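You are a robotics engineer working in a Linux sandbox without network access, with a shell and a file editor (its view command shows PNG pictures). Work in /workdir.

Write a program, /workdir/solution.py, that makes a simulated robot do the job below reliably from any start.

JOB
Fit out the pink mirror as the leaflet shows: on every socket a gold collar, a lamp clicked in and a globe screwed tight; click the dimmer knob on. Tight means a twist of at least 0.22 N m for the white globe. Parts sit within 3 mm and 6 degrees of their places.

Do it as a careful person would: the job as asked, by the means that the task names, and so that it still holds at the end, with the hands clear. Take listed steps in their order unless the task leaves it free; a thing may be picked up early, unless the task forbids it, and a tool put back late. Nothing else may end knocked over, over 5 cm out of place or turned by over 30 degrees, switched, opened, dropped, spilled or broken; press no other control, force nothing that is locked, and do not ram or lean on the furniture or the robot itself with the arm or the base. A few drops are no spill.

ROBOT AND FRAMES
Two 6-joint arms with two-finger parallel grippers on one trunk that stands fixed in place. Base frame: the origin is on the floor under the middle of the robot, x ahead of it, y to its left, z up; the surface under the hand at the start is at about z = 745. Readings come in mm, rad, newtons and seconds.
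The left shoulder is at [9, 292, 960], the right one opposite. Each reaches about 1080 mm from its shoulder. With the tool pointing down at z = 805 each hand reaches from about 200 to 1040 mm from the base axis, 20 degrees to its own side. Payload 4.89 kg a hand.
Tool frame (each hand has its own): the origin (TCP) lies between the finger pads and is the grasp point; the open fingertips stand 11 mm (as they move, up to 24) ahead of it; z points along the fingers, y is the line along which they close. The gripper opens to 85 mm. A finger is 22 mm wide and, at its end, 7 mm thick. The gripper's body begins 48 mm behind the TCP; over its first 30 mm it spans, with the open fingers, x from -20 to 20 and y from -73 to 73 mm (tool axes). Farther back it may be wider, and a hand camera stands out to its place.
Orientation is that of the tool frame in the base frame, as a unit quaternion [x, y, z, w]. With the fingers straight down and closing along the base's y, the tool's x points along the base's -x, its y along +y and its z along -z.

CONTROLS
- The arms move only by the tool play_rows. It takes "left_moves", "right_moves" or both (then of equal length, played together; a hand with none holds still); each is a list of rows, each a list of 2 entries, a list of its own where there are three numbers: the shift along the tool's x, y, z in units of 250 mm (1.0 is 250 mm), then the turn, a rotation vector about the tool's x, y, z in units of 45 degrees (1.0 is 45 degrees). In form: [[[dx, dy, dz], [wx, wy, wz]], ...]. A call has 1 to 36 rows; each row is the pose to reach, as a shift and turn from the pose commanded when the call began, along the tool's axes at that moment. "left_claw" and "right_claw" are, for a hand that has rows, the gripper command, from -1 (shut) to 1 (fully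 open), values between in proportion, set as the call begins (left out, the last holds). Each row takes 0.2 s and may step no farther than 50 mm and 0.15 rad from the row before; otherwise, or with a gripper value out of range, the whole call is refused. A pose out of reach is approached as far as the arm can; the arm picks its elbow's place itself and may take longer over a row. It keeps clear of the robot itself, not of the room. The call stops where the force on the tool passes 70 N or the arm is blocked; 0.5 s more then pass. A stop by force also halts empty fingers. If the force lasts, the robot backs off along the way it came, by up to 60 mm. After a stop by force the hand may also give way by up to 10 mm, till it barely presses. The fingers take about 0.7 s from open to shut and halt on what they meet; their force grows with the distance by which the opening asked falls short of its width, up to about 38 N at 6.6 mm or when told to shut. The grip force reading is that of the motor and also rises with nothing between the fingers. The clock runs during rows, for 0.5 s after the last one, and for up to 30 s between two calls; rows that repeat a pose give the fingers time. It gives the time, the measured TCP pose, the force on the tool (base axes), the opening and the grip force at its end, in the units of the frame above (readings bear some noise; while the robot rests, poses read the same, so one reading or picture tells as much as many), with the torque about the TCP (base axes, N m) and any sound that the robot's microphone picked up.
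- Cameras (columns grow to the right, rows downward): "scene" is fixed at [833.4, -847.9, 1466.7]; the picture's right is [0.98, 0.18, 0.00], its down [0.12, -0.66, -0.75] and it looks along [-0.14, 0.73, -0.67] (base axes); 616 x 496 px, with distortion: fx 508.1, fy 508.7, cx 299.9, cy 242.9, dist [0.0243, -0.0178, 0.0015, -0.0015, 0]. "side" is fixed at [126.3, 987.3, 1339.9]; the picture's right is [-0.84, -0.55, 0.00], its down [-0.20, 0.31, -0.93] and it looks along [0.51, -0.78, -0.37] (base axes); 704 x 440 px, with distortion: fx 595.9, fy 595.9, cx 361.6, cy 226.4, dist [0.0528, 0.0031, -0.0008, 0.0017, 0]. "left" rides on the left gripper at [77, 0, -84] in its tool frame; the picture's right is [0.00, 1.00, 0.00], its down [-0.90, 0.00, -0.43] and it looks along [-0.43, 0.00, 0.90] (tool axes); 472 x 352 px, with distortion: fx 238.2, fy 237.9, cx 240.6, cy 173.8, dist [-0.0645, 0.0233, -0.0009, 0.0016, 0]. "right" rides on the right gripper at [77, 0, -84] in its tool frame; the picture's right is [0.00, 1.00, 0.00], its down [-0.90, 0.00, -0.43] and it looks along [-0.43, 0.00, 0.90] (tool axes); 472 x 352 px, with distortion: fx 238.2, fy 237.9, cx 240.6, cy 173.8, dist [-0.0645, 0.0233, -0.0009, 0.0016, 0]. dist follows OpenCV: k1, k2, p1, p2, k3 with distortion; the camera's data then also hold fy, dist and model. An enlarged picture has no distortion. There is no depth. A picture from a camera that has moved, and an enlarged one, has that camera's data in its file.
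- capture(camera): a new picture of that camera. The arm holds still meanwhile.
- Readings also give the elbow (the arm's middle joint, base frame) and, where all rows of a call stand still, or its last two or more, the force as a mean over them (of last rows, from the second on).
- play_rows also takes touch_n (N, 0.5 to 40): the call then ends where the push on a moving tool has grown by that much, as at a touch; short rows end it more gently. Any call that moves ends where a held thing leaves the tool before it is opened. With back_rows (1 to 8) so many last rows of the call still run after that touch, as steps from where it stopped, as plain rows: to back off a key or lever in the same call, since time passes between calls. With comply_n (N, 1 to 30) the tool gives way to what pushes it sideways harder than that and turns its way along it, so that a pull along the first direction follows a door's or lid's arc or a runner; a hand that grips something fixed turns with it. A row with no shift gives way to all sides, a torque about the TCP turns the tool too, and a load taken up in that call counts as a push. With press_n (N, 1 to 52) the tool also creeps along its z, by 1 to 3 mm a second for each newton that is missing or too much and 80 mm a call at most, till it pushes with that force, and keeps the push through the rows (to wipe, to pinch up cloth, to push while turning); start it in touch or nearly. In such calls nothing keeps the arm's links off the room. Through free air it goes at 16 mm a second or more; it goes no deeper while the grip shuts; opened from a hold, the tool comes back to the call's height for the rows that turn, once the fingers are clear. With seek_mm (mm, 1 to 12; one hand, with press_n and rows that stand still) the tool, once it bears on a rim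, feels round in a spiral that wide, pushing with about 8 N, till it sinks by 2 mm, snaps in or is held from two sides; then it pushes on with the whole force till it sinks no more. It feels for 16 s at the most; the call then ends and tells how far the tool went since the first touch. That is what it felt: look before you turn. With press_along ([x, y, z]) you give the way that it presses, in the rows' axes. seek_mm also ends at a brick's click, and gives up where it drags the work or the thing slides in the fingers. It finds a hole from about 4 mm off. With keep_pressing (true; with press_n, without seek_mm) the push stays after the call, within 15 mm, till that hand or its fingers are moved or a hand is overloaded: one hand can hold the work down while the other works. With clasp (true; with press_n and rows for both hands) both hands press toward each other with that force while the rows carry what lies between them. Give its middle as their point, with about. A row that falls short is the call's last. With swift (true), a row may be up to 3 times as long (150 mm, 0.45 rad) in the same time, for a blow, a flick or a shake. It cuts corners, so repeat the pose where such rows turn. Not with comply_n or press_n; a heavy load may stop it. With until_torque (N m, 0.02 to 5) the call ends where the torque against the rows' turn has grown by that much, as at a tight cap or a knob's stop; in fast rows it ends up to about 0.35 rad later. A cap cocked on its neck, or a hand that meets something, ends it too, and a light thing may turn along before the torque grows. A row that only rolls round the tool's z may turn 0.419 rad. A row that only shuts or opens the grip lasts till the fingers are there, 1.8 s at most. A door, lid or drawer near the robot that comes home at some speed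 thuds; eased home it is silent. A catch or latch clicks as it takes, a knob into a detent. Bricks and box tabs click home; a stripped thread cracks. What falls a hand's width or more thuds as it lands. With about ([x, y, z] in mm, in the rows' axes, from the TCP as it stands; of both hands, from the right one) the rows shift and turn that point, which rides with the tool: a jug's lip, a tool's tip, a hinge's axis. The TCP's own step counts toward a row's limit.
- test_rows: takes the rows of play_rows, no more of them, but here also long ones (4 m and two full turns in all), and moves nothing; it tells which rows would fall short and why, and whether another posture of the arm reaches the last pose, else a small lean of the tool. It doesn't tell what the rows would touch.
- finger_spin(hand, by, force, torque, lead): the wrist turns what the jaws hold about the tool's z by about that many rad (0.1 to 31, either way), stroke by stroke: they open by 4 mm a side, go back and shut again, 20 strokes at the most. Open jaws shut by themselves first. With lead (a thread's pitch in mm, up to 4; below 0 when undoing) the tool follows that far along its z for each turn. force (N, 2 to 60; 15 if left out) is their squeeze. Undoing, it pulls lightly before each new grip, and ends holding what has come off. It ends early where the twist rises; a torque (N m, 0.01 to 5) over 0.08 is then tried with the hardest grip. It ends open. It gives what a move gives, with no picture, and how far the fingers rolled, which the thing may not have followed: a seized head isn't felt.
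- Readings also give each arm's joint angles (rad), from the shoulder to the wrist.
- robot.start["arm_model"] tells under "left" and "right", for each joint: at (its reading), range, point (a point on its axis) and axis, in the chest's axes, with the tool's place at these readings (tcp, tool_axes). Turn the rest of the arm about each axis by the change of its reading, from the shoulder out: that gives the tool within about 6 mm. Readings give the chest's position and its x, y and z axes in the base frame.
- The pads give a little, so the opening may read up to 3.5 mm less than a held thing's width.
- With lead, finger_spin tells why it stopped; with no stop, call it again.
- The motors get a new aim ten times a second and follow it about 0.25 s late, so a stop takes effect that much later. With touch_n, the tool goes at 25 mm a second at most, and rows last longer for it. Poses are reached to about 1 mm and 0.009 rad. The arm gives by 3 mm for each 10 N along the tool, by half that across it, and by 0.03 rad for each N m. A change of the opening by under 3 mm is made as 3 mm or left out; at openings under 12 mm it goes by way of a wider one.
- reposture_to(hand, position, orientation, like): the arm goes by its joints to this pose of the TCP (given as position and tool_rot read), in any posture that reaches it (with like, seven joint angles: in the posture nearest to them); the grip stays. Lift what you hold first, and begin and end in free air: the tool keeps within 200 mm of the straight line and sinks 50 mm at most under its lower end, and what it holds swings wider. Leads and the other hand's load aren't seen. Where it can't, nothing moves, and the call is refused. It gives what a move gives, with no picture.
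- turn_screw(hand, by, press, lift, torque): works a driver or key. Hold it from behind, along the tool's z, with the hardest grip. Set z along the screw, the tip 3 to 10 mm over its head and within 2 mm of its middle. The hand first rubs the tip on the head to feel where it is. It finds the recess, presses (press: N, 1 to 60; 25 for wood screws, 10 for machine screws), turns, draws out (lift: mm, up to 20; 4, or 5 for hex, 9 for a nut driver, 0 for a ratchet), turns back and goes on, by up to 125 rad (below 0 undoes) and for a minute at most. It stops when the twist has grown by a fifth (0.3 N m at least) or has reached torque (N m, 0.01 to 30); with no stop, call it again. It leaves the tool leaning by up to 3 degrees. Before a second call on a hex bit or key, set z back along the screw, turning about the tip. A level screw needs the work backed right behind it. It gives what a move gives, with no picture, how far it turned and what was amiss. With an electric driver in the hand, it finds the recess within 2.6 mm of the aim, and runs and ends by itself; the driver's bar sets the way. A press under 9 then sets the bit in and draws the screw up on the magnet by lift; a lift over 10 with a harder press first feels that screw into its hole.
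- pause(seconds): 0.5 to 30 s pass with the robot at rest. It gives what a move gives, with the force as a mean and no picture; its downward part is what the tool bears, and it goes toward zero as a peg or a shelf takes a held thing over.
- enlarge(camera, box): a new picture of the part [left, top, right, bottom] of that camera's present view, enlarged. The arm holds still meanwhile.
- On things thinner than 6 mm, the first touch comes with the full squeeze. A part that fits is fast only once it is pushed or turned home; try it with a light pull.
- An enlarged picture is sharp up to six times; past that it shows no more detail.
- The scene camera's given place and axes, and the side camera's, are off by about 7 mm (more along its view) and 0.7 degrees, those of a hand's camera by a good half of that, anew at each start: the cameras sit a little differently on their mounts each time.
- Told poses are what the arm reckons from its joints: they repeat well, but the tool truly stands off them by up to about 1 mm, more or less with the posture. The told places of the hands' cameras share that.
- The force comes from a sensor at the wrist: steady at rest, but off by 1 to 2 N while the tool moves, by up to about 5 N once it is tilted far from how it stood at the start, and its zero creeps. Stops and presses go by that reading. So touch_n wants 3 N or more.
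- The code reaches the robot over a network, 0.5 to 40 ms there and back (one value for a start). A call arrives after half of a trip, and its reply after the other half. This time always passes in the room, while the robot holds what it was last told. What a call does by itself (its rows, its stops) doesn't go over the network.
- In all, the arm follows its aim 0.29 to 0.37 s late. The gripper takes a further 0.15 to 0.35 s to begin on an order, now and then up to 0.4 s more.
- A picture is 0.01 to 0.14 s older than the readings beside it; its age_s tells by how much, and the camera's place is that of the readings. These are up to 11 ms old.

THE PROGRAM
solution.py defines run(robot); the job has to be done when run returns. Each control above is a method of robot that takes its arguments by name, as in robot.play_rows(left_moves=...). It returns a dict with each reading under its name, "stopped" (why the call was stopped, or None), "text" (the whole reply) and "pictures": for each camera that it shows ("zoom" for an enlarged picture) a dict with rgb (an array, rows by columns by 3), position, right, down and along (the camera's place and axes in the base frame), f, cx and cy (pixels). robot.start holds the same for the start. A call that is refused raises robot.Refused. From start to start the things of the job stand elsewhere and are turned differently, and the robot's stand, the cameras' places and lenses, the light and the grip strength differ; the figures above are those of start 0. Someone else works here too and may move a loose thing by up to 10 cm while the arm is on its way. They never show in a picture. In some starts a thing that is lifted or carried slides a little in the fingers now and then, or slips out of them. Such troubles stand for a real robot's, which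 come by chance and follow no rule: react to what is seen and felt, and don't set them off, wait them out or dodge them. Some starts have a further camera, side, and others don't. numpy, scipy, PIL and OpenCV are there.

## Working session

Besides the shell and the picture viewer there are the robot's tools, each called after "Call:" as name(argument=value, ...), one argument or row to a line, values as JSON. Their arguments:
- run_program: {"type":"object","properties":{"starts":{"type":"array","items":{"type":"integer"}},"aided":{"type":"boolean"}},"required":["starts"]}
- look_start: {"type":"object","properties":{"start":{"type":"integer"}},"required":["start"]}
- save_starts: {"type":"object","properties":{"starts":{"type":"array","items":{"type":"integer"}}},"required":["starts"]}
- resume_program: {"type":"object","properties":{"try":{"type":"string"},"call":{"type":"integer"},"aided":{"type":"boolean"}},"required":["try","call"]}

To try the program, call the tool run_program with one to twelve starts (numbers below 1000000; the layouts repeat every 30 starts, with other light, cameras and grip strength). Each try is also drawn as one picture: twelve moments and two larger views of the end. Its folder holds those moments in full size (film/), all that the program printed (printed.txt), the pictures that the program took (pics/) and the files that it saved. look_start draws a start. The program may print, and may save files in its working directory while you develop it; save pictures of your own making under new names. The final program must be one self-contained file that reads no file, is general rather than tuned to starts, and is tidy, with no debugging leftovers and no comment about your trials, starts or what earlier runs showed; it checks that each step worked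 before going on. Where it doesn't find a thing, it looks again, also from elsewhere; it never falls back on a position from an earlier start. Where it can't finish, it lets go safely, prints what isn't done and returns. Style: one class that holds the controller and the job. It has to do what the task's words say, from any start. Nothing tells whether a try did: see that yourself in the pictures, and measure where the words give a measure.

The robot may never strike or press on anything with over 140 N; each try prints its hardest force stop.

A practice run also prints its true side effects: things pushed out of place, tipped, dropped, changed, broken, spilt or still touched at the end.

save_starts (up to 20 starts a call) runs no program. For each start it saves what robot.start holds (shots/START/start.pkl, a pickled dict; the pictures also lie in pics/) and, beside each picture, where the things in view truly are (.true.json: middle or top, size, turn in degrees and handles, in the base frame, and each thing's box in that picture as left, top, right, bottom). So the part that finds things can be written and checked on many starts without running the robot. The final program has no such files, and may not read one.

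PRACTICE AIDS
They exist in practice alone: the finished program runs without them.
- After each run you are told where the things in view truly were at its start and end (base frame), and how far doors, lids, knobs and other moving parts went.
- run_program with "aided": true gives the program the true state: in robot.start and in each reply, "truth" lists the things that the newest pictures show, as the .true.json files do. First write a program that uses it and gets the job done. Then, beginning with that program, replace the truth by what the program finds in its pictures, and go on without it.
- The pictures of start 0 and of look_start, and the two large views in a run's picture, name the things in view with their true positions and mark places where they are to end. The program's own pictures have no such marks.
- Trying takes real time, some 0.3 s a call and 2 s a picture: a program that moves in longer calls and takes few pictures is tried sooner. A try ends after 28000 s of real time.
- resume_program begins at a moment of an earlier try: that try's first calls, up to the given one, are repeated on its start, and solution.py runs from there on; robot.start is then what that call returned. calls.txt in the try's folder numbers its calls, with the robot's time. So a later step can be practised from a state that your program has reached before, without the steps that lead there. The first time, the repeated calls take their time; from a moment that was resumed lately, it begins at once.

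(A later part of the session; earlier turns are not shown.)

```bash
cd /workdir; cat src/b_work.py
```

```text
    # ------------------------------------------------------------ planning

    def relief(self, thing, half=130):
        """A function that tells how high all else stands within a margin of points near a thing."""
        ground = thing.core + square(half, 2 * half + 1)
        heights = self.floor(ground).astype(np.float32)
        clouds = self.fixtures()
        for other in self.things:
            if other is not thing:
                clouds.append(placed(other, SKINS[other.kind]))
                if other.kind == "lamp" and other.R[2, 2] > 0.9:
                    clouds.append(other.p + 1.3 * STUMP)
        cloud = np.vstack(clouds)
        cells = np.rint(cloud[:, :2] - ground[0, 0, :2]).astype(int)
        keep = ((cells >= 0) & (cells <= 2 * half)).all(1)
        np.maximum.at(heights, tuple(cells[keep].T), cloud[keep, 2])

        def height(points, margin):
            disc = cv2.getStructuringElement(cv2.MORPH_ELLIPSE, (2 * margin + 1,) * 2)
            under = np.clip(np.rint(points[..., :2] - ground[0, 0, :2]).astype(int), 0, 2 * half)
            return cv2.dilate(heights, disc)[under[..., 0], under[..., 1]]

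        return height

    def grips(self, thing):
        """Each hand's best grip on a thing for each use, weighed by how near it comes to others."""
        grips, height = ways_to_grip(thing.kind, thing.R[:, 2]), self.relief(thing)
        points = np.array([thing.p + grip.offset + hand_outline(grip.width, grip.opening) @ grip.R.T
                           for grip in grips])
        costs = np.array([grip.cost for grip in grips]) + 200 * self.in_leaflet(points, 6).any(1)
        for margin, air, penalty, per_mm in ((1, 0.6, CLASH + 1, 5), (2, 0.9, 4, 0), (4, 0.9, 1.5, 0)):
            depth = (height(points, margin) + air - points[..., 2]).max(1)
            costs += (depth > 0) * (penalty + per_mm * depth)
        best = []
        for hand in HANDS:
            outward, uses, too_far = self.outward(hand, thing.core), set(), set()
            if (apart(thing.core, self.arms[OTHER[hand]].pivots[0]) < ELBOW_ROOM or not any(
                    self.reaches(hand, thing.core + UP * 60, frame(lean * outward - UP, -outward))
                    for lean in (0, 0.7))):
                continue
            turned = costs + 0.3 * np.array([grip.R[:, 0] @ outward for grip in grips])
            for index in np.argsort(turned):
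                grip = Record(**vars(grips[index]), hand=hand, thing=thing, p=thing.p + grips[index].offset)
                if turned[index] > 150 or len(uses) == 2:
                    break
                if grip.use not in uses and grip.R.tobytes() not in too_far:
                    grip.way = grip.R[:, 2] if grip.use == "fit" else -UP
                    if self.reaches(hand, grip.p - grip.way * 50, grip.R):
                        grip.cost = turned[index]
                        best.append(grip)
                        uses.add(grip.use)
                    else:
                        too_far.add(grip.R.tobytes())
        return best

    def serves(self, hand, place, beyond=0.0):
        """Whether this hand can work upright on a place of the mirror."""
        top = self.post(place).p
        above = np.r_[top[:2], self.level + CLEAR["globe"] + 43] + self.outward(hand, top) * beyond
        return self.reaches(hand, above, self.downward(hand, top))

    def choose(self, things, places):
        """The best grip on any of these things, with the place that its part is to go to.

        Its place is None if the part must first be set down elsewhere.
        """
        served = {hand: [place for place in places if self.serves(hand, place)] for hand in HANDS}
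        options = [grip for thing in things for grip in self.grips(thing)]
        if not options:
            for thing in things:
                thing.failures += 2
            raise RuntimeError(f"no {things[0].kind} can be reached")
        for grip in options:
            grip.fitter = OTHER[grip.hand] if grip.use == "pass" else grip.hand
            grip.place = None
            if grip.use != "shift" and served[grip.fitter]:
                grip.place = max(served[grip.fitter], key=lambda place: (
                    place not in served[OTHER[grip.fitter]], self.post(place).p[0]))

        def cost(grip):
            thing = grip.thing
            if grip.place is None:
                detour = 20 + 20 * (thing.kind == "lamp" and grip.use == "fit")
            else:
                rivals = sum(other.fitter == grip.fitter and other.place is not None for other in options)
                detour = 0.7 * rivals - 4 * (grip.place not in served[OTHER[grip.fitter]])
            return (grip.cost + detour + 12 * thing.failures + 100 * max(0, 0.45 - thing.quality)
                    - 40 * within(thing.core, self.mirror))

        return min(options, key=cost)

    def free_spots(self, near):
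        """Level, open spots that both hands reach, the handiest first."""
        front = self.mat.half[0] + 100
        spots = placed(self.mat, lattice(np.arange(-front, 60, 10), np.arange(-400, 401, 10)).reshape(-1, 3))
        spots[:, 2] = self.floor(spots, 32)
        good = (spots[:, 2] == self.floor(spots, -32)) & ~within(spots, self.mirror, 60)
        for hand in HANDS:
            distance = apart(spots, self.arms[hand].pivots[0])
            good &= (distance > ELBOW_ROOM + 20) & (distance < 860)
        room = np.min([apart(spots, thing.core) - RADIUS[thing.kind] for thing in self.things]
                      + [np.full(len(spots), 60.0)], 0)
        cost = apart(spots, near) + 8 * (self.level - spots[:, 2]) + 30 * (60 - room)
        return spots[good][np.argsort(cost[good])]

    # ------------------------------------------------------------ handling

    def part(self, hand):
        """The pose of the part in this hand."""
        return compose(self.pose(hand), self.held[hand])

    def tool_for(self, hand, origin, R):
        """The pose of the tool, turned like R, that has the held part's origin at this point."""
        return Record(p=origin - R @ self.held[hand].p, R=R)

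    def close_on(self, hand, kind, pose, width):
        """Shut the fingers on a part that has this pose and should be this wide."""
        self.set_grip(hand, 0)
        if abs(self.width(hand) - width) > 4:
            raise RuntimeError(f"the {hand} hand did not get the {kind}")
        part = relative(self.pose(hand), pose)
        return Record(p=part.p, R=part.R, kind=kind, width=self.width(hand))

    def check_hold(self, hand):
        if abs(self.width(hand) - self.held[hand].width) > 4.5:
            raise RuntimeError(f"the {self.held[hand].kind} is no longer properly held")

    def let_go(self, hand, back=45.0):
        """Open a little and back off along the fingers."""
        self.held[hand] = None
        self.set_grip(hand, max(self.width(hand) + 13, 32))
        self.aim[hand] = self.pose(hand)
        goal = shifted(self.aim[hand], -self.aim[hand].R[:, 2] * back)
        self.move(hand, self.nearest(hand, goal.p, goal.R), rest=1)

    def pick(self, grip):
        hand, thing, shape = grip.hand, grip.thing, UNTINTED[grip.thing.kind]
        self.travel(hand, shifted(grip, -grip.way * 48), grip.opening, rest=2)
        views = [self.look(hand, thing.core, 50)]
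        seen = fit(shape, views, *scatter(thing, square(2, 3)), (2, 1, 0.6),
                   (0.02, 0.02, 30, 3000, 3000, 300))
        shift = (placed(seen, UP * shape.core) - thing.core) * [1, 1, 0]
        if seen.quality < 0.25 or closure(shape, views, seen) < 0.3 or np.linalg.norm(shift) > 4:
            raise RuntimeError(f"the {thing.kind} is not where it was")
        if self.feel(hand, grip.way * 48 + shift, 5):
            if np.linalg.norm(self.pose(hand).p - grip.p - shift) > 2.5:
                raise RuntimeError(f"the fingers met something beside the {thing.kind}")
            self.slide(hand, -grip.way * 0.6)
        part = self.held[hand] = self.close_on(hand, thing.kind, shifted(thing, shift), grip.width)
        middle = np.clip((relative(self.pose(hand), grip).p - part.p) @ part.R[:, 2], 0, shape.core)
        part.p[1] = -part.R[1, 2] * (shape.core if shape.ball else middle)
        self.things = [other for other in self.things if other is not thing]
        self.move(hand, shifted(self.aim[hand], UP * 45))
        self.check_hold(hand)

    def nudge(self, hand, thing, by=25.0):
        """Push a hemmed-in part toward open ground with shut fingers, if there is a way to."""
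        height, body = self.relief(thing), placed(thing, SKINS[thing.kind][::5])
        pushes = []
        for way in heading(turns(24)):
            side = np.cross(UP, way)
            R = frame(-UP, side if side @ self.outward(hand, thing.core) < 0 else -side)
            path = np.outer(np.linspace(0, by + 4, 8), way)[:, None]
            ahead = (body - thing.core)[np.abs((body - thing.core) @ side) < 12] @ way
            start = thing.core + way * (ahead.min() - 11.5)
            fingers = start + path + hand_outline(0, 0) @ R.T
            start[2] += (height(fingers, 2) + 0.8 - fingers[..., 2]).max()
            bite = body[:, 2].max() - start[2] + fingertip(0)
            if (bite > 3 and (height(body + path[2:], 1) < body[:, 2] + 3).all()
                    and not self.in_leaflet(fingers, 6).any() and self.reaches(hand, start + UP * 40, R)):
                around = thing.core + way * by + circle(RADIUS[thing.kind] + 20, 0, 24)
                crowding = np.mean(height(around, 4) > body[:, 2].min() + 4)
                pushes.append(Record(p=start, R=R, way=way,
                                     cost=20 * crowding - min(bite, 8) + 0.5 * abs(way @ thing.R[:, 2])))
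        if pushes:
            push = min(pushes, key=lambda push: push.cost)
            self.travel(hand, shifted(push, UP * 40), 0)
            if self.feel(hand, -UP * 40, 5):
                self.slide(hand, UP)
            self.slide(hand, push.way * (by + 4), 4, touch_n=15)
            self.move(hand, shifted(self.aim[hand], UP * 45 - push.way * 2))
            thing.p, thing.core, thing.failures = thing.p + push.way * by, thing.core + push.way * by, 0
        return bool(pushes)

    def set_down(self, hand):
        """Lay the held part on a free spot, the way that it would rest."""
        part, spots = self.held[hand], self.free_spots(self.pose(hand).p)
        for _ in range(3):
            if not len(spots):
                break
            place, R = spots[0], self.downward(hand, spots[0])
            axis = R @ part.R[:, 2]
            resting = UP if axis[2] > 0.7 else unit(axis * [1, 1, 0]) + UP * 0.14 * (part.kind == "globe")
            turn = swing(axis, resting)
            R = rot(turn / max(1, np.linalg.norm(turn) / 0.65)) @ R
            points = np.vstack([placed(part, SKINS[part.kind]), hand_outline(round(part.width), round(part.width))])
            goal = Record(p=place - R @ placed(part, UP * SHAPES[part.kind].core), R=R)
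            goal.p[2] = place[2] - (points @ R[2]).min()
            self.travel(hand, shifted(goal, UP * 45))
            if self.feel(hand, -UP * 52, 5) and self.pose(hand).p[2] < goal.p[2] + 7:
                thing = self.part(hand)
                thing.kind, thing.core = part.kind, placed(thing, UP * SHAPES[part.kind].core)
                thing.quality, thing.failures = 0.6, 0
                self.things.append(thing)
                self.slide(hand, UP * 0.5)
                return self.let_go(hand)
            spots = spots[apart(spots, place) > 70]
        raise RuntimeError(f"there is no free spot for the {part.kind}")

    def meeting(self, side_hand, spread):
        """Where two hands meet, and the two directions, this far apart, in which they point there."""
        point = np.array([max(420, self.mirror.p[0] - 175), 0, self.level + 135])
        lean = SIDE[side_hand] * spread / 2
        return point, *(np.array([0, way * np.sin(lean), -np.cos(lean)]) for way in (-1, 1))

    def see_held(self, hand, cameras, shifts, tilts, hold=(0.02, 0.02, 0.02, 2, 2, 2)):
        """Measure anew how the part lies in a hand, and return the cameras' views.

        The search starts from these shifts along the tool's x and z and tilts between the pads.
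        """
        held, part, axes = self.held[hand], self.part(hand), self.pose(hand).R
        shape = UNTINTED[held.kind]
        core = placed(part, UP * shape.core)
        views = [self.look(camera, core - part.R[:, 2] * 5, 1.2 * RADIUS[held.kind] + 24) for camera in cameras]
        p, R = scatter(Record(p=core, R=part.R), np.array(shifts) @ axes.T[::2], np.outer(tilts, axes[:, 1]))
        seen = fit(shape, views, p - R[:, :, 2] * shape.core, R, (3.5, 2, 1, 0.5), hold)
        if seen.quality < 0.25:
            raise RuntimeError(f"the {held.kind} is not seen in the {hand} hand")
        vars(held).update(vars(relative(self.pose(hand), seen)))
        return views

    def gauge(self, hand):
        """Measure the part in a hand with both cameras, and return the other camera's view."""
        shifts = lattice([0, 4, -4], [0, 4, -4])[..., :2].reshape(-1, 2)
        return self.see_held(hand, [hand, OTHER[hand]], shifts, [0, 0.25, -0.25])[1]

    def gauge_for_fitting(self, hand):
        """Measure a part that is held along its axis, and find which way a lamp's blade faces."""
        view = self.gauge(hand)
        if self.held[hand].kind == "lamp":
            lamp = self.part(hand)
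            blade = fit(BLADED_LAMP, [view], *scatter(lamp, 0 * UP, np.outer(turns(18) / 2, lamp.R[:, 2])),
                        (1.2, 0.7, 0.4, 0.4), (0.3, 0.3, 0.3, 30, 30, 30))
            self.held[hand].R = self.pose(hand).R.T @ frame(lamp.R[:, 2], blade.R[:, 0])

    def has_slid(self, hand):
        """Measure the part with the hand's own camera, and tell whether it has moved in the fingers."""
        part = self.held[hand]
        before = Record(p=part.p, R=part.R)
        tilts = [0] if part.kind in ("lamp", "globe") else [0, 0.15, -0.15, 0.35, -0.35]
        self.see_held(hand, [hand], [(0, 0), (3, 0), (-3, 0)], tilts,
                      (0.02, 0.02, 10 if part.kind == "lamp" else 0.02, 200, 200, 1e6))
        return np.linalg.norm((part.p - before.p)[::2]) > 2.2 or angle(part.R[:, 2], before.R[:, 2]) > 0.07

    def show(self, hand):
        """Hold a part that is gripped along its axis up to the other hand's camera."""
        viewer = OTHER[hand]
        point, toward, across = self.meeting(viewer, np.pi / 2)
        self.travel(hand, self.tool_for(hand, point, frame(across, [-1, 0, 0]) @ spin(self.variation())))
        self.move(viewer, *self.route(viewer, Record(p=point - toward * 55, R=frame(toward, across))),
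                  opening=85, rest=3)
        self.check_hold(hand)
        self.gauge_for_fitting(hand)

    def hand_over(self, giver):
        """Let the other hand take the part from its top, along its axis."""
        taker, part = OTHER[giver], self.held[giver]
        point, toward, across = self.meeting(giver, angle(UP, -part.R[:, 2]))
        width, depth, opening = {"lamp": (13.5, 37.3, 30), "globe": (44, 40, 62)}.get(part.kind, (25, 33, 40))
        self.travel(giver, self.tool_for(giver, point, frame(toward, across) @ frame(UP, -part.R[:, 2]).T))
        self.check_hold(giver)
        standby = Record(p=point - across * (depth + 55), R=frame(across, [-1, 0, 0]))
        self.move(taker, *self.route(taker, standby), opening=opening, rest=3)
        self.check_hold(giver)
        self.gauge(giver)
        if part.kind != "globe":
            edges = lattice([-11, 11], [0]).reshape(-1, 3) + UP * [[[fingertip(part.width)]], [[part.p[2] - 22]]]
            depth = max(depth, ((edges - part.p) @ part.R[:, 2]).max() + 1.5 + fingertip(width))
        if not 1.3 < angle(UP, -part.R[:, 2]) < 2.3 or depth > 44:
            raise RuntimeError(f"the {part.kind} lies badly in the {giver} hand")
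        seen = self.part(giver)
        self.settle(taker, Record(p=placed(seen, UP * depth), R=frame(-seen.R[:, 2], [-1, 0, 0])))
        self.held[taker] = self.close_on(taker, part.kind, seen, width)
        self.held[giver] = None
        self.set_grip(giver, part.width + 20)
        self.move(giver, shifted(self.aim[giver], -toward * (45 if part.kind == "globe" else 30)),
                  opening=85, rest=2)
        self.check_hold(taker)
        self.gauge_for_fitting(taker)

    # ------------------------------------------------------------ fitting

    def upright(self, hand, R):
        """The turn of the tool next to R with the held part upright and a blade along its slot."""
        part = self.held[hand]
        R = rot(swing(R @ part.R[:, 2], UP)) @ R
        if part.kind == "lamp":
            off = bearing(self.mirror.R[:, 1]) - bearing(R @ part.R[:, 0])
            R = spin((off + np.pi / 2) % np.pi - np.pi / 2) @ R
        return R

    def hover(self, hand, place, shape, rise=0.0):
        """Go over a place and return the middle of the shape that stands this high over its top."""
        for _ in range(2):
            post = shifted(self.post(place), UP * rise)
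            R = self.downward(hand, post.p, 1.3 * (shape is LAMP_ON_SOCKET) + self.variation())
            R = self.upright(hand, R) if self.held[hand] else R
            self.travel(hand, self.nearest(hand, np.r_[post.p[:2], self.level + TRAVEL] - R[:, 0] * 20, R), rest=2)
            view = self.look(hand, placed(post, UP * shape.core), 36)
            seen = fit(shape, [view], *scatter(post, square(4, 5)), (1.5, 0.8, 0.4), FLAT)
            if seen.quality > 0.3 and apart(seen.p, post.p) < 7:
                self.mirror.p = self.mirror.p + (seen.p - post.p) * [0.5, 0.5, 0]
                return seen.p
            self.relocate_mirror(hand)
            if not self.serves(hand, place):
                break
        raise RuntimeError("the place on the mirror was not found")

    def line_up(self, hand, place):
        """Bring the held part upright to just over its place, and return the middle of that."""
        part = self.held[hand]
        for _ in range(3):
            middle = self.hover(hand, place, {"globe": LAMP_ON_SOCKET, "knob": SHAFT}.get(part.kind, SOCKET))
            self.check_hold(hand)
            if not (self.has_slid(hand) and part.kind in ("lamp", "globe")):
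                break
            self.show(hand)
        if angle(part.R[:, 2], -UP) > 0.45:
            raise RuntimeError(f"the {part.kind} has tipped in the fingers")
        R = self.upright(hand, self.aim[hand].R)
        goal = self.tool_for(hand, np.r_[middle[:2], self.level + CLEAR[part.kind]], R)
        self.settle(hand, self.nearest(hand, goal.p + UP * 8, R), goal)
        return middle

    def short_of_home(self, hand):
        return self.part(hand).p[2] - self.level - HOME[self.held[hand].kind]

    def lower(self, hand, step):
        """Let the held part down until it touches, and return how far it is then from home."""
        self.feel(hand, -UP * (self.short_of_home(hand) + 3), step)
        return self.short_of_home(hand)

    def press(self, hand, force, **options):
        """Push the held part straight down, ease off again, and tell whether it clicked."""
        R = self.aim[hand].R
        reply = self.play(hand, [self.aim[hand]] * 12, press_n=force, press_along=(-UP @ R).tolist(), **options)
        give = max(0, reply[hand + "_wrist_force"][2]) / 4.0
        self.aim[hand] = Record(p=self.pose(hand).p - UP * give, R=R)
        self.slide(hand, UP * give)
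        return any(sound in reply["text"].partition("heard")[2] for sound in ("snap", "click"))

    def is_on(self, hand, kind, middle):
        """Whether the camera sees a part at home on the place with this middle."""
        shape, home = SHAPES[kind], Record(p=np.r_[middle[:2], self.level + HOME[kind]], R=np.eye(3))
        view = self.look(hand, placed(home, UP * shape.core), RADIUS[kind] + 25)
        seen = fit(shape, [view], *scatter(home, square(2, 3)), (2, 1, 0.6), FLAT)
        return seen.quality > 0.28 and apart(seen.p, middle) < 2.5

    def seat_collar(self, hand, place):
        middle = self.line_up(hand, place)
        if self.lower(hand, 5) > 4:
            self.press(hand, 8, seek_mm=4)
            if self.lower(hand, 5) > 4:
                return False
        self.let_go(hand)
        if not self.is_on(hand, "collar", middle):
            raise RuntimeError("the collar does not sit on its socket")
        self.fitted["collar"].add(place)
        return True

    def click_in(self, hand, place):
        """Press a lamp or the knob home. If no click is heard, try it with a light pull."""
        self.line_up(hand, place)
        self.lower(hand, 2)
        clicked = self.press(hand, 25) or self.press(hand, 32, seek_mm=3)
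        if not clicked:
            height = self.pose(hand).p[2]
            clicked = (self.short_of_home(hand) < 2.5 and self.feel(hand, UP * 7, 1)
                       and self.pose(hand).p[2] < height + 2)
        if clicked:
            self.fitted[self.held[hand].kind].add(place)
            self.let_go(hand)
        return clicked

    def set_globe_on(self, hand, place):
        middle = self.line_up(hand, place)
        if self.lower(hand, 5) > 9:
            self.press(hand, 8, seek_mm=4)
            if self.lower(hand, 2) > 9:
                return False
        self.held[hand] = None
        self.fitted["globe"].add(place)
        self.slack_globes.add(place)
        self.screw_tight(hand, place, middle)
        return True

    def wrist_room(self, hand):
        """How far the wrist can still roll clockwise, as seen from above."""
        return WRIST - self.arms[hand].sense * self.now[hand + "_joint angles"][6]

    def roll(self, hand, by, step, rest=0, **options):
        """Roll the tool clockwise about its own axis, following the thread."""
        count = int(abs(by) / step) + 1
        poses = [compose(self.aim[hand], Record(p=UP * PITCH * turn / (2 * np.pi), R=spin(turn)))
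                 for turn in np.arange(1, count + 1) * by / count]
        return self.play(hand, poses + poses[-1:] * rest, **options)

    def regrip(self, hand, middle, squeeze):
        """Open, wind the wrist back and close again, upright and centred; tell if a globe is felt."""
        self.set_grip(hand, 56)
        self.move(hand, Record(p=np.r_[middle[:2], self.level + HOME["globe"] + 42],
                               R=frame(-UP, self.aim[hand].R[:, 0])))
        self.roll(hand, self.wrist_room(hand) - 2 * WRIST, 0.415)
        self.set_grip(hand, 44 - squeeze)
        return 41 < self.width(hand) < 48

    def tighten(self, hand):
        """Turn on in small steps, and tell whether the globe withstood the twist that is wanted."""
        twist = 0.0
        for _ in range(10):
            if self.wrist_room(hand) < 0:
                break
            twist = self.roll(hand, 0.1 if 0 < twist < 0.2 else 0.05, 0.04, rest=1)[hand + "_torque"][2]
            if twist > TIGHT:
                return True
        return False

    def screw_tight(self, hand, place, middle):
        """Screw down a globe that sits on its socket. A light grip bounds the twist on it."""
        squeeze, tight = 5.5, False
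        for stroke in range(8):
            if not self.regrip(hand, middle, squeeze):
                self.fitted["globe"].discard(place)
                self.slack_globes.discard(place)
                raise RuntimeError("the globe is not on its socket")
            if self.roll(hand, self.wrist_room(hand), 0.415 if stroke < 3 else 0.2, until_torque=0.2)["stopped"]:
                tight = self.tighten(hand)
                if tight:
                    break
            squeeze += 1.5 * (stroke > 2)
        self.let_go(hand)
        if not (tight and self.is_on(hand, "globe", middle)):
            raise RuntimeError("the globe is not screwed home")
        self.slack_globes.discard(place)

    def install(self, hand, place):
        kind = self.held[hand].kind
        attempt = {"collar": self.seat_collar, "globe": self.set_globe_on}.get(kind, self.click_in)
        for _ in range(3):
            if attempt(hand, place):
                return
            self.mishaps += 1
            self.move(hand, shifted(self.aim[hand], UP * 45))
            if kind in ("lamp", "globe"):
                self.show(hand)
        raise RuntimeError(f"the {kind} did not go home")

    # ------------------------------------------------------------ the job

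    def pull_mirror(self, far):
        """Draw the mirror 20 mm nearer, by the socket opposite a place that is out of reach."""
        self.pulls += 1
        away = self.outward(self.hand_for(self.post(far).p), self.post(far).p)
        top = min((self.post(place).p for place in range(6)), key=lambda top: unit(top - self.mirror.p) @ away)
        hand = self.hand_for(top)
        self.travel(hand, Record(p=top + UP * 65, R=self.downward(hand, top)), 70)
        if self.feel(hand, -UP * 50, 5):
            raise RuntimeError("the fingers met something beside the socket")
        self.set_grip(hand, 0)
        self.slide(hand, unit((top - self.mirror.p) * [1, 1, 0]) * 21, 2, touch_n=35)
        self.let_go(hand, 60)
        self.relocate_mirror(hand)

    def fit_one(self, kind):
        """Fit one more part of a kind, or move one to where it can be fitted from."""
        places = self.vacant(kind)
        for place in places + list(self.slack_globes):
            hands = [hand for hand in HANDS if self.serves(hand, place)]
            if not hands and self.pulls < 2:
                return self.pull_mirror(place)
            if hands and place in self.slack_globes:
                middle = self.hover(hands[0], place, SHAPES["globe"], HOME["globe"] - SOCKET_TOP + 2)
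                return self.screw_tight(hands[0], place, middle)
        if not any(thing.failures < 3 for thing in self.loose(kind)):
            self.search(kind, self.mirror.p)
        if not self.loose(kind):
            raise RuntimeError(f"no {kind} was found")
        grip = self.choose(self.loose(kind), places)
        wanted = grip.thing
        wanted.failures += 1
        there = [thing for thing in self.close_up(grip.hand, wanted)
                 if thing.kind == kind and apart(thing.core, wanted.core) < 30]
        if not there:
            raise RuntimeError(f"the {kind} is no longer there")
        grip = self.choose(there, places)
        if (grip.cost > CLASH or wanted.failures % 3 == 0) and self.nudge(grip.hand, grip.thing):
            return
        self.pick(grip)
        if grip.place is None:
            return self.set_down(grip.hand)
        if grip.use == "pass":
            self.hand_over(grip.hand)
        elif kind == "lamp":
            self.show(grip.hand)
        self.install(grip.fitter, grip.place)

    def free_hands(self):
        """Set down what the hands still hold, open them and draw them back."""
        for hand in sorted(HANDS, key=lambda hand: self.held[hand] is not None):
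            self.aim[hand] = self.pose(hand)
            if self.held[hand] and self.width(hand) > 6:
                try:
                    self.set_down(hand)
                    continue
                except RuntimeError as trouble:
                    print(f"Letting go: {trouble}")
            if self.held[hand] or self.aim[hand].p[2] < self.level + TRAVEL + 20:
                self.let_go(hand)

    def attempt(self, step, *arguments):
        """Take a step, and tell whether it went without a mishap."""
        try:
            step(*arguments)
            return True
        except (RuntimeError, self.robot.Refused) as trouble:
            print(f"Mishap: {trouble}")
            self.mishaps += 1
            return False

    def fit_all(self, kind):
        """Fit every part of a kind, and tell whether that succeeded."""
        for _ in range(4 * len(PLACES[kind]) + 6):
            if not self.attempt(self.fit_one, kind):
                near = min((self.pose(hand).p for hand in HANDS), key=lambda p: abs(p[1]))
                self.attempt(self.free_hands)
                if len(self.loose(kind)) < len(self.vacant(kind)):
                    self.attempt(self.search, kind, near)
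            if not self.vacant(kind) and not self.slack_globes:
                return True
        return False

    def work(self):
        prepared = False
        for _ in range(3):
            prepared = self.attempt(self.prepare)
            if prepared:
                break
            self.attempt(self.free_hands)
        done = prepared and all(self.fit_all(kind) for kind in PLACES)
        for hand in HANDS:
            self.attempt(self.park, hand)
        if done:
            print("The mirror is fitted out.")
        else:
            missing = ", ".join(f"{len(self.vacant(kind))} {kind}(s)" for kind in PLACES)
            print(f"Not done: {missing} still to fit, {len(self.slack_globes)} globe(s) not tight.")
```

```bash
cd /workdir; cat t_mock.py; cat src/dev.py; cat src/d_full.py src/c_run.py; cat build.py; cat ed.py; cat lg.sh; ls runs
```

```text
"""t_mock.py first last [move]: kinematic dry run of the whole job (no physics, no vision)"""
from t_det import *
import sol_t, t_park, collections, copy, io, contextlib
KIND={'gold collar':'collar','yellow lamp capsule':'lamp','white globe':'globe'}
def mk(kind,core,axis):
    R=frame(axis,[.3,.8,.1]); return Record(kind=kind,core=np.array(core,float),R=R,p=np.array(core,float)-R[:,2]*SHAPES[kind].core,quality=.6,failures=0)
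sol_t.closure=lambda *a:1
def ffit(shape,views,p,R,*a): return Record(p=np.reshape(p,(-1,3)).mean(0),R=np.reshape(R,(-1,3,3))[0],quality=.7)
class Mock(MirrorFitter):
    def __init__(s,i,seed,move):
        st=pickle.load(open(f'shots/{i%30}/start.pkl','rb')); super().__init__(Record(start=st,Refused=KeyError)); s.rng=rng=np.random.default_rng(seed); s.rows=0; s.bad=collections.Counter(); s.gap=(999,); s.count=collections.Counter()
        pic=st['pictures']['scene']; s.find_mat([develop(place_camera(pic,np.zeros(6)),table_colour(pic))]); t_park.j=s; s.matok=abs(s.mat.half[0]-162)<8 and abs(s.mat.half[1]-385)<25
        T=truth(i%30); m=[t for t in T if 'mirror' in t['name']][0]
        s.mirror=Record(p=np.r_[m['centre'][:2],s.level],R=spin(np.radians(m['yaw']+90)),half=np.array([112.5,145]))
        s.world=[]
        s.mat=Record(p=s.mat.p if i%30 in(2,7,9) else s.mirror.p+[20,0,0],R=np.eye(3),half=np.array([162.,380]))
        for x in (-113,-51):
            for y in (199,271,343): s.world.append(mk('holder',placed(s.mat,np.array([x,y,10.])),UP)); s.world[-1].R=s.mat.R
        for t in T:
            if t['name'] in KIND: s.add(KIND[t['name']],np.array(t['centre']),t['tilt']<30,move)
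        for kind,n,c in (('lamp',6,(-80,260)),('globe',6,(60,-330)),('knob',1,(-110,-320))):
            while sum(t.kind==kind for t in s.world)<n: s.add(kind,placed(s.mat,np.r_[c,0.]),kind=='knob',1,130)
    def add(s,kind,c,up,move,far=100):
        for k in range(300):
            d=heading(s.rng.uniform(0,7))*(far*np.sqrt(s.rng.uniform())*(s.rng.uniform()<move or k>0)); p=c+d; fl=s.floor(p)
            if kind=='lamp' and up and (k or d.any()): up=False
            tilt,_,h=[q for q in SHAPES[kind].poses if (q[0]==0)==up or kind=='collar'][0]
            t=mk(kind,np.r_[p[:2],fl+h],spin(s.rng.uniform(0,7))@rot([0,np.radians(tilt),0])@UP); body=placed(t,SKINS[kind][::9])
            s.things=[o for o in s.world if not(up and kind=='lamp' and o.kind=='holder')]
            if (s.relief(t)(body,1)<=body[:,2]+1.5).all() and not s.in_leaflet(body,2).any() and not within(p,s.mirror): break
        s.things=[]; s.world.append(t)
    def call(s,control,**a):
        h='left' if 'left_moves' in a else 'right'; o=OTHER[h]; rows=a[h+'_moves']; assert len(rows)<=36; last=s.aim[h]; q6=s.now[h+'_joint angles'][6]
        who=[]; fr=sys._getframe(1)
        while fr.f_code.co_name not in('fit_one','work'):
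            if fr.f_code.co_name not in('play','move','slide','travel','attempt'): who.append(fr.f_code.co_name)
            fr=fr.f_back
        full=' '.join(who); who='<'.join(who[:2]); oc=t_park.caps(o,s.pose(o).p,s.pose(o).R); s.rows+=len(rows)+2.5
        if h+'_claw' in a: s.now[h+'_width']=max((a[h+'_claw']+1)*42.5,s.stop_at if a[h+'_claw']<0.1 and who.startswith(('set_grip<close_on','set_grip<regrip')) else 0)
        for n,(d,w) in enumerate(rows):
            P=compose(s.aim[h],Record(p=np.array(d)*250,R=rot(np.array(w)*np.pi/4))); st=relative(last,P); w=rotvec(st.R)
            if np.linalg.norm(st.p)>50 or np.linalg.norm(w)>(0.419 if np.linalg.norm(w[:2])<1e-6 else 0.15): s.bad['step '+who]+=1
            q=s.joints(h,P.p,P.R)
            if q is None: s.bad[('reach-end ' if n==len(rows)-1 else 'reach ')+who]+=1
            else:
                if abs(q[6]-q6)>2: s.bad['wrap '+who]+=1
                q6=q[6]; s.now[h+'_joint angles']=q
                if oc is not None and (n%3==0 or n==len(rows)-1) and not any(k in full for k in('hand_over','show','park hover')):
                    s.gap=min(s.gap,(round(t_park.gap(t_park.caps(h,P.p,P.R),oc)),who,h,tuple(P.p.round().astype(int).tolist())))
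            pts=placed(P,hand_outline(round(s.width(h)),round(s.width(h))))
            if s.in_leaflet(pts[pts[:,2]<s.level+270],2).any(): s.bad['leaflet '+who]+=1; os.environ.get('V') and print('leaf',who,n,len(rows),relative(s.mat,P).p,P.R[:,0].round(1),P.R[:,2].round(1),((pts[s.in_leaflet(pts,2)]-P.p)@P.R)[:1],file=sys.stderr)
            if s.held[h]: pts=np.vstack([pts,placed(compose(P,s.held[h]),SKINS[s.held[h].kind][::30])])
            if pts[:,2].min()<s.level+95 and not any(k in who for k in('lower','press','roll','regrip','let_go','touch','pull','nudge','set_down')):
                keep=s.things; s.things=[t for t in s.world if t is not s.target]; hh=s.relief(Record(core=P.p))(pts,0); s.things=keep
                if (hh>pts[:,2]+.5).any(): s.bad['hit '+who]+=1
            last=P
        s.now[h+'_position']=last.p; s.now[h+'_tool_rot']=Rotation.from_matrix(last.R).as_quat()
        return {'stopped':None,'text':'heard: snap',h+'_wrist_force':[0,0,0],h+'_torque':[0,0,0]}
    stop_at=0; target=None
    def look(s,*a): s.count['pics']+=1; return None
    def find_mat(s,v):
        if v[0] is not None and s.mat is None: super().find_mat(v)
    def find_mirror(s,v): pass
    def adjust_camera(s,*a): pass
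    def prepare(s):
        for h in HANDS: s.move(h,Record(p=np.array([430,230*SIDE[h],s.level+330]),R=frame([np.sin(.26),0,-np.cos(.26)],[-1,0,0])),opening=85)
        for h in HANDS: s.calibrate(h)
        for h,c in s.patches(): s.scan(h,c)
    def feel(s,h,shift,step=2):
        who=sys._getframe(1).f_code.co_name; k={'touch_level':18/32,'set_down':45/52}.get(who,1); s.slide(h,shift*k,step); return k<1
    def take_stock(s,views,centre,half):
        seen=[copy.copy(t) for t in s.world if apart(t.core,centre)<half*.8]; w=[t for t in s.world if apart(t.core,centre)<half*.8]
        for t,r in zip(seen,w): t.real=r; t.failures=max([o.failures for o in s.things if apart(o.core,t.core)<5]+[0])
        s.things=seen+[o for o in s.things if apart(o.core,centre)>half*.8]; return seen
    def close_on(s,h,kind,pose,width): s.stop_at=width; r=super().close_on(h,kind,pose,width); s.stop_at=44; return r
    def pick(s,g):
        s.target=g.thing.real; s.count[g.thing.kind[0]+'-'+(g.use if g.place is not None else 'shift')]+=1
        if g.cost>CLASH: s.bad['clash %s %s'%(g.thing.kind,g.thing.core.round())]+=1
        super().pick(g); s.world=[t for t in s.world if t is not g.thing.real]
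    def nudge(s,h,t):
        r=super().nudge(h,t); s.count['nudge']+=r; t.real.p,t.real.core=t.p,t.core; return r
    def set_down(s,h):
        super().set_down(h); t=s.things[-1]; up=t.R[2,2]>.7; tilt,_,hh=[q for q in SHAPES[t.kind].poses if (q[0]==0)==(up and t.kind!='lamp')][0]
        s.world.append(mk(t.kind,np.r_[t.core[:2],s.floor(t.core)+hh],spin(bearing(t.R[:,2]))@rot([0,np.radians(tilt),0])@UP))
    def see_held(s,*a): return [None,None]
    def gauge_for_fitting(s,h): s.held[h].R=s.held[h].R@spin(s.rng.uniform(0,7))
    def lower(s,h,step): s.feel(h,-UP*(s.short_of_home(h)-5*(s.held[h].kind=='globe')),step); return 0
    def press(s,*a,**k): return True
    def screw_tight(s,h,place,m): s.strokes=0; super().screw_tight(h,place,m)
    def roll(s,h,by,step,rest=0,**o):
        r=super().roll(h,by,step,rest); s.strokes+='until_torque' in o; r['stopped']=s.strokes>3 and 'until_torque' in o; return r
    def tighten(s,h): return True
    def pull_mirror(s,far):
        s.count['pull']+=1; s.pulling=-s.outward(s.hand_for(s.post(far).p),s.post(far).p)*20; super().pull_mirror(far)
    def relocate_mirror(s,h): s.mirror.p=s.mirror.p+s.pulling; s.pulling=0; super().relocate_mirror(h)
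    pulling=0
    def attempt(s,step,*a):
        if s.mishaps>5: return True
        if s.mishaps==5 and step==s.fit_one: print('left',[(t.kind,(t.core-s.mat.p).round(),t.core.round()) for t in s.world if t.kind==a[0]])
        return super().attempt(step,*a)
if __name__=='__main__':
    a,b=map(int,sys.argv[1:3]); move=float(sys.argv[3]) if len(sys.argv)>3 else 0
    for i in range(a,b):
        t0=time.time(); j=Mock(i,i,move); sol_t.fit=ffit; out=io.StringIO()
        with contextlib.redirect_stdout(out): j.work()
        print(i,'t%.0f'%(j.rows*.2),'gap',j.gap if j.gap[0]<60 else j.gap[0],{k:v for k,v in j.count.items() if 'shift' in k or k in('nudge','pull')},dict(j.bad),{k:v for k,v in collections.Counter(out.getvalue().splitlines()).items() if 'fitted out' not in k},flush=True)


# ================================================================ DEV ONLY
import pickle, time, copy, sys, os, glob, traceback
np.set_printoptions(precision=1, suppress=True, linewidth=200)
LOG = open('log.txt', 'w', buffering=1)
class Spy:
    def __init__(s, robot):
        s.r = robot; s.start = robot.start; s.Refused = robot.Refused; s.n = 0; s.t = robot.start['t']; s.real = 0; s.truth = robot.start.get('truth')
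    def __getattr__(s, name):
        def f(**kw):
            t0 = time.time(); r = getattr(s.r, name)(**kw); s.n += 1; s.real += time.time() - t0
            s.t = r.get('t', s.t); s.truth = r.get('truth', s.truth)
            if name not in ('enlarge', 'capture'):
                h = 'left' if 'left_moves' in kw or kw.get('hand') == 'left' else 'right'
                extra = [l for l in r['text'].split('\n') if l != r['stopped'] and not l.startswith(('t:', 'stops so far', 'left_', 'right_', 'chest', 'left joints', 'right joints'))]
                fr = sys._getframe(1); st = []
                while fr and fr.f_code.co_name not in ('fit_one', 'run', 'work', 'g'):
                    if fr.f_code.co_name not in ('call', 'play', 'g', 'move', 'slide'): st.append(fr.f_code.co_name)
                    fr = fr.f_back
                opts = ' '.join('%s=%s' % (k.replace('left_', '').replace('right_', ''), round(v, 2) if isinstance(v, float) else v) for k, v in kw.items() if 'moves' not in k and k != 'press_along')
                LOG.write('  #%d t%.1f r%.1f %s %s n%d %s p%s F%s T%s w%s/%.0f q%.2f %s %s\n' % (s.n, s.t, time.time() - t0, '<'.join(st[:2]), h[0], len(kw.get(h + '_moves', [])), opts, r[h + '_position'], r[h + '_wrist_force'], r[h + '_torque'][2], r[h + '_width'], r[h + '_gripper_force'], r[h + '_joint angles'][6], (r['stopped'] or '')[:75].replace('stopped in ', '').replace(' hand): the', ')'), extra or ''))
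            return r
        return f
os.makedirs('dbg', exist_ok=True); os.makedirs('ck', exist_ok=True)
_fit = fit; SPY = []; NF = [0]
def slim(v):
    return dict(jpg=cv2.imencode('.jpg', v.picture['rgb'], [cv2.IMWRITE_JPEG_QUALITY, 97, cv2.IMWRITE_JPEG_SAMPLING_FACTOR, cv2.IMWRITE_JPEG_SAMPLING_FACTOR_444])[1], eye=v.eye, axes=v.axes, focus=v.focus, centre=v.centre, white=v.white, clear=cv2.imencode('.png', v.clear)[1])
_develop = develop
def develop(view, white):
    view.white = white; return _develop(view, white)
def fit(shape, views, p, R, reaches, *hold):
    r = _fit(shape, views, p, R, reaches, *hold); who = sys._getframe(1).f_code.co_name
    if who not in ('recognise', 'adjust_camera', 'find_mirror'):
        name = [k for k, v in dict(SHAPES, BLADED_LAMP=BLADED_LAMP, SOCKET=SOCKET, LAMP_ON_SOCKET=LAMP_ON_SOCKET, SHAFT=SHAFT, GLASS=GLASS).items() if v is shape]; name = (name + [k for k, v in UNTINTED.items() if v is shape] + ['?'])[0]
        NF[0] += 1; p0 = np.reshape(p, (-1, 3)).mean(0); R0 = np.reshape(R, (-1, 3, 3))[0]
        LOG.write('  FIT%d %s %s q%.2f d%s tilt%.1f\n' % (NF[0], who, name, r.quality, r.p - p0, np.degrees(angle(r.R[:, 2], R0[:, 2]))))
        pickle.dump(dict(who=who, name=name, views=[slim(v) for v in views], p=p, R=R, reaches=reaches, hold=hold, r=r), open('dbg/%d.pkl' % NF[0], 'wb'))
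    return r
def tilt(R): return np.degrees(angle(R[:, 2], UP))
class Dev(MirrorFitter):
    def note(s, *a): LOG.write('@t%.0f r%.0f ' % (s.robot.t, time.time() - s.T0) + ' '.join(map(str, a)) + '\n')
    def save(s):
        pickle.dump({k: v for k, v in vars(s).items() if k not in ('robot', 'T0')}, open('ck/%.1f.pkl' % s.now['t'], 'wb'))
    def take_stock(s, views, centre, half):
        new = super().take_stock(views, centre, half); NF[0] += 1
        pickle.dump(dict(who='stock', views=[slim(v) for v in views], centre=centre, half=half, things=new, level=s.level, mat=s.mat, mirror=s.mirror, fitted=s.fitted), open('dbg/%d.pkl' % NF[0], 'wb'))
        LOG.write('  STOCK%d ' % NF[0] + '; '.join('%s%s %.0f q%.2f' % (t.kind[0], t.core.round().astype(int), tilt(t.R), t.quality) for t in new) + '\n')
        return new
    def fit_all(s, kind):
        try: return super().fit_all(kind)
        except InterruptedError: s.note('GIVING UP'); return False
    def fit_one(s, kind):
        if s.mishaps > 11: raise InterruptedError
        s.save(); s.note('fit_one', kind, 'vacant', s.vacant(kind), 'known', len(s.loose(kind)), 'ck %.1f' % s.now['t'])
        super().fit_one(kind)
    def pick(s, g):
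        s.note('pick', g.thing.kind, g.thing.core, 'tilt %.0f' % tilt(g.thing.R), g.hand, g.use, 'cost %.1f lean %.0f open %.0f' % (g.cost, 180 - tilt(g.R), g.opening), 'place', g.place); super().pick(g); s.inhand(g.hand)
    def nudge(s, h, t):
        c = t.core.copy(); s.note('nudge', h, t.kind, c); r = super().nudge(h, t); s.note('nudged', r, t.core - c); return r
    def inhand(s, h): s.note('held', h, s.held[h].p, 'axis', (s.held[h].R[:, 2] * 57.3), 'blade %.0f' % np.degrees(bearing(s.held[h].R[:, 0])))
    def gauge_for_fitting(s, h): super().gauge_for_fitting(h); s.inhand(h)
    def has_slid(s, h):
        r = super().has_slid(h); s.inhand(h)
        if r: s.note('SLID')
        return r
    def attempt(s, step, *a):
        def g():
            try: step(*a)
            except Exception as e: s.note('TROUBLE', type(e).__name__, e); raise
        return super().attempt(g)
    def line_up(s, h, place):
        m = super().line_up(h, place); s.note('middle', m, 'off', m - s.post(place).p); return m
    def short_of_home(s, h):
        d = super().short_of_home(h); LOG.write('  short %.1f\n' % d); return d
    def install(s, h, place):
        s.save(); s.note('install', h, place, 'ck %.1f' % s.now['t']); super().install(h, place); s.note('DONE')
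    def calibrate(s, h):
        super().calibrate(h); s.note('cal', h, s.arms[h].mount[:3], np.degrees(s.arms[h].mount[3:]), s.level, s.mirror.p, np.degrees(bearing(s.mirror.R[:, 0])))
def make(robot, src=None):
    spy = Spy(robot)
    if 'arm_model' in robot.start: j = Dev(spy)
    else:
        j = Dev.__new__(Dev); j.robot = spy
        f = min(glob.glob(f'/workdir/runs/{src}/ck/*.pkl'), key=lambda f: abs(float(os.path.basename(f)[:-4]) - robot.start['t']))
        print('resume', f, robot.start['t']); vars(j).update(pickle.load(open(f, 'rb')))
    j.T0 = time.time(); return j
def run(robot):
    j = make(robot); j.work(); print('sim', j.now['t'], 'real', round(time.time() - j.T0), 'mishaps', j.mishaps)


def run(robot):
    MirrorFitter(robot).work()
import sys
parts=['a_head','b_job','b_work']+sys.argv[1:]
open('/workdir/solution.py','w').write(''.join(open(f'/workdir/src/{p}.py').read() for p in parts))
H,J,W,D='src/a_head.py','src/b_job.py','src/b_work.py','src/dev.py'
def sub(path, old, new):
    s=open(path).read()
    assert s.count(old)==1, (path, s.count(old), old[:70])
    open(path,'w').write(s.replace(old,new))
#!/bin/bash
# lg.sh RUN from_t to_t [extra grep -v]
awk -v a=$2 -v b=$3 '{ if (match($0,/t[0-9]+\.?[0-9]* r/)) { t=substr($0,RSTART+1,RLENGTH-3)+0 } if (t>=a && t<=b) print }' runs/$1/log.txt | grep -v "${4:-ZZZZ}" | sed 's/ r[0-9.]* / /; s/force on the tool changed.*as/touch/; s/torque grew by.*com/TORQUE/; s/, / /g; s/  */ /g' | cut -c1-${W:-200}
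003_start0
004_start0
004_start1
004_start10
004_start11
004_start2
004_start3
004_start4
004_start5
004_start6
004_start7
004_start8
004_start9
005_start0
006_start0
007_start0
008_start0
009_start0
010_start0
011_start0
012_start1
012_start2
013_start0
014_start2
015_start33
016_start36
017_start43
018_start73
```

Call:
look_start(
  start=16,
)

```text
t: 0.0
left_position: [533.9, 171.2, 1077.8]
left_tool_rot: [0.0, 1.0, 0.0, 0.0]
left_wrist_force: [0.0, 0.0, 0.0]
left_torque: [0.0, 0.0, 0.0]
left_width: 85.1
left_gripper_force: 0.1
left_joint angles: [0.23, 0.073, 0.0, 1.662, 1.737, 1.571, 0.23]
left_elbow: [88.9, 406.2, 1384.0]
right_position: [620.5, -371.1, 1007.2]
right_tool_rot: [0.0, 1.0, 0.0, 0.0]
right_wrist_force: [0.0, 0.0, 0.0]
right_torque: [0.0, 0.0, 0.0]
right_width: 85.1
right_gripper_force: 0.1
right_joint angles: [-0.154, 0.18, 0.0, 1.726, 1.906, 1.571, -0.154]
right_elbow: [135.9, -425.1, 1378.0]
chest position: [-0.0, 0.1, 960.0]
chest axes: [[1.0, 0.0, 0.0], [0.0, 1.0, 0.0], [0.0, 0.0, 1.0]]
pictures: runs/019_start16/pics/000_scene.png, runs/019_start16/pics/000_right.png, runs/019_start16/pics/000_left.png, runs/019_start16/pics/000_side.png
```

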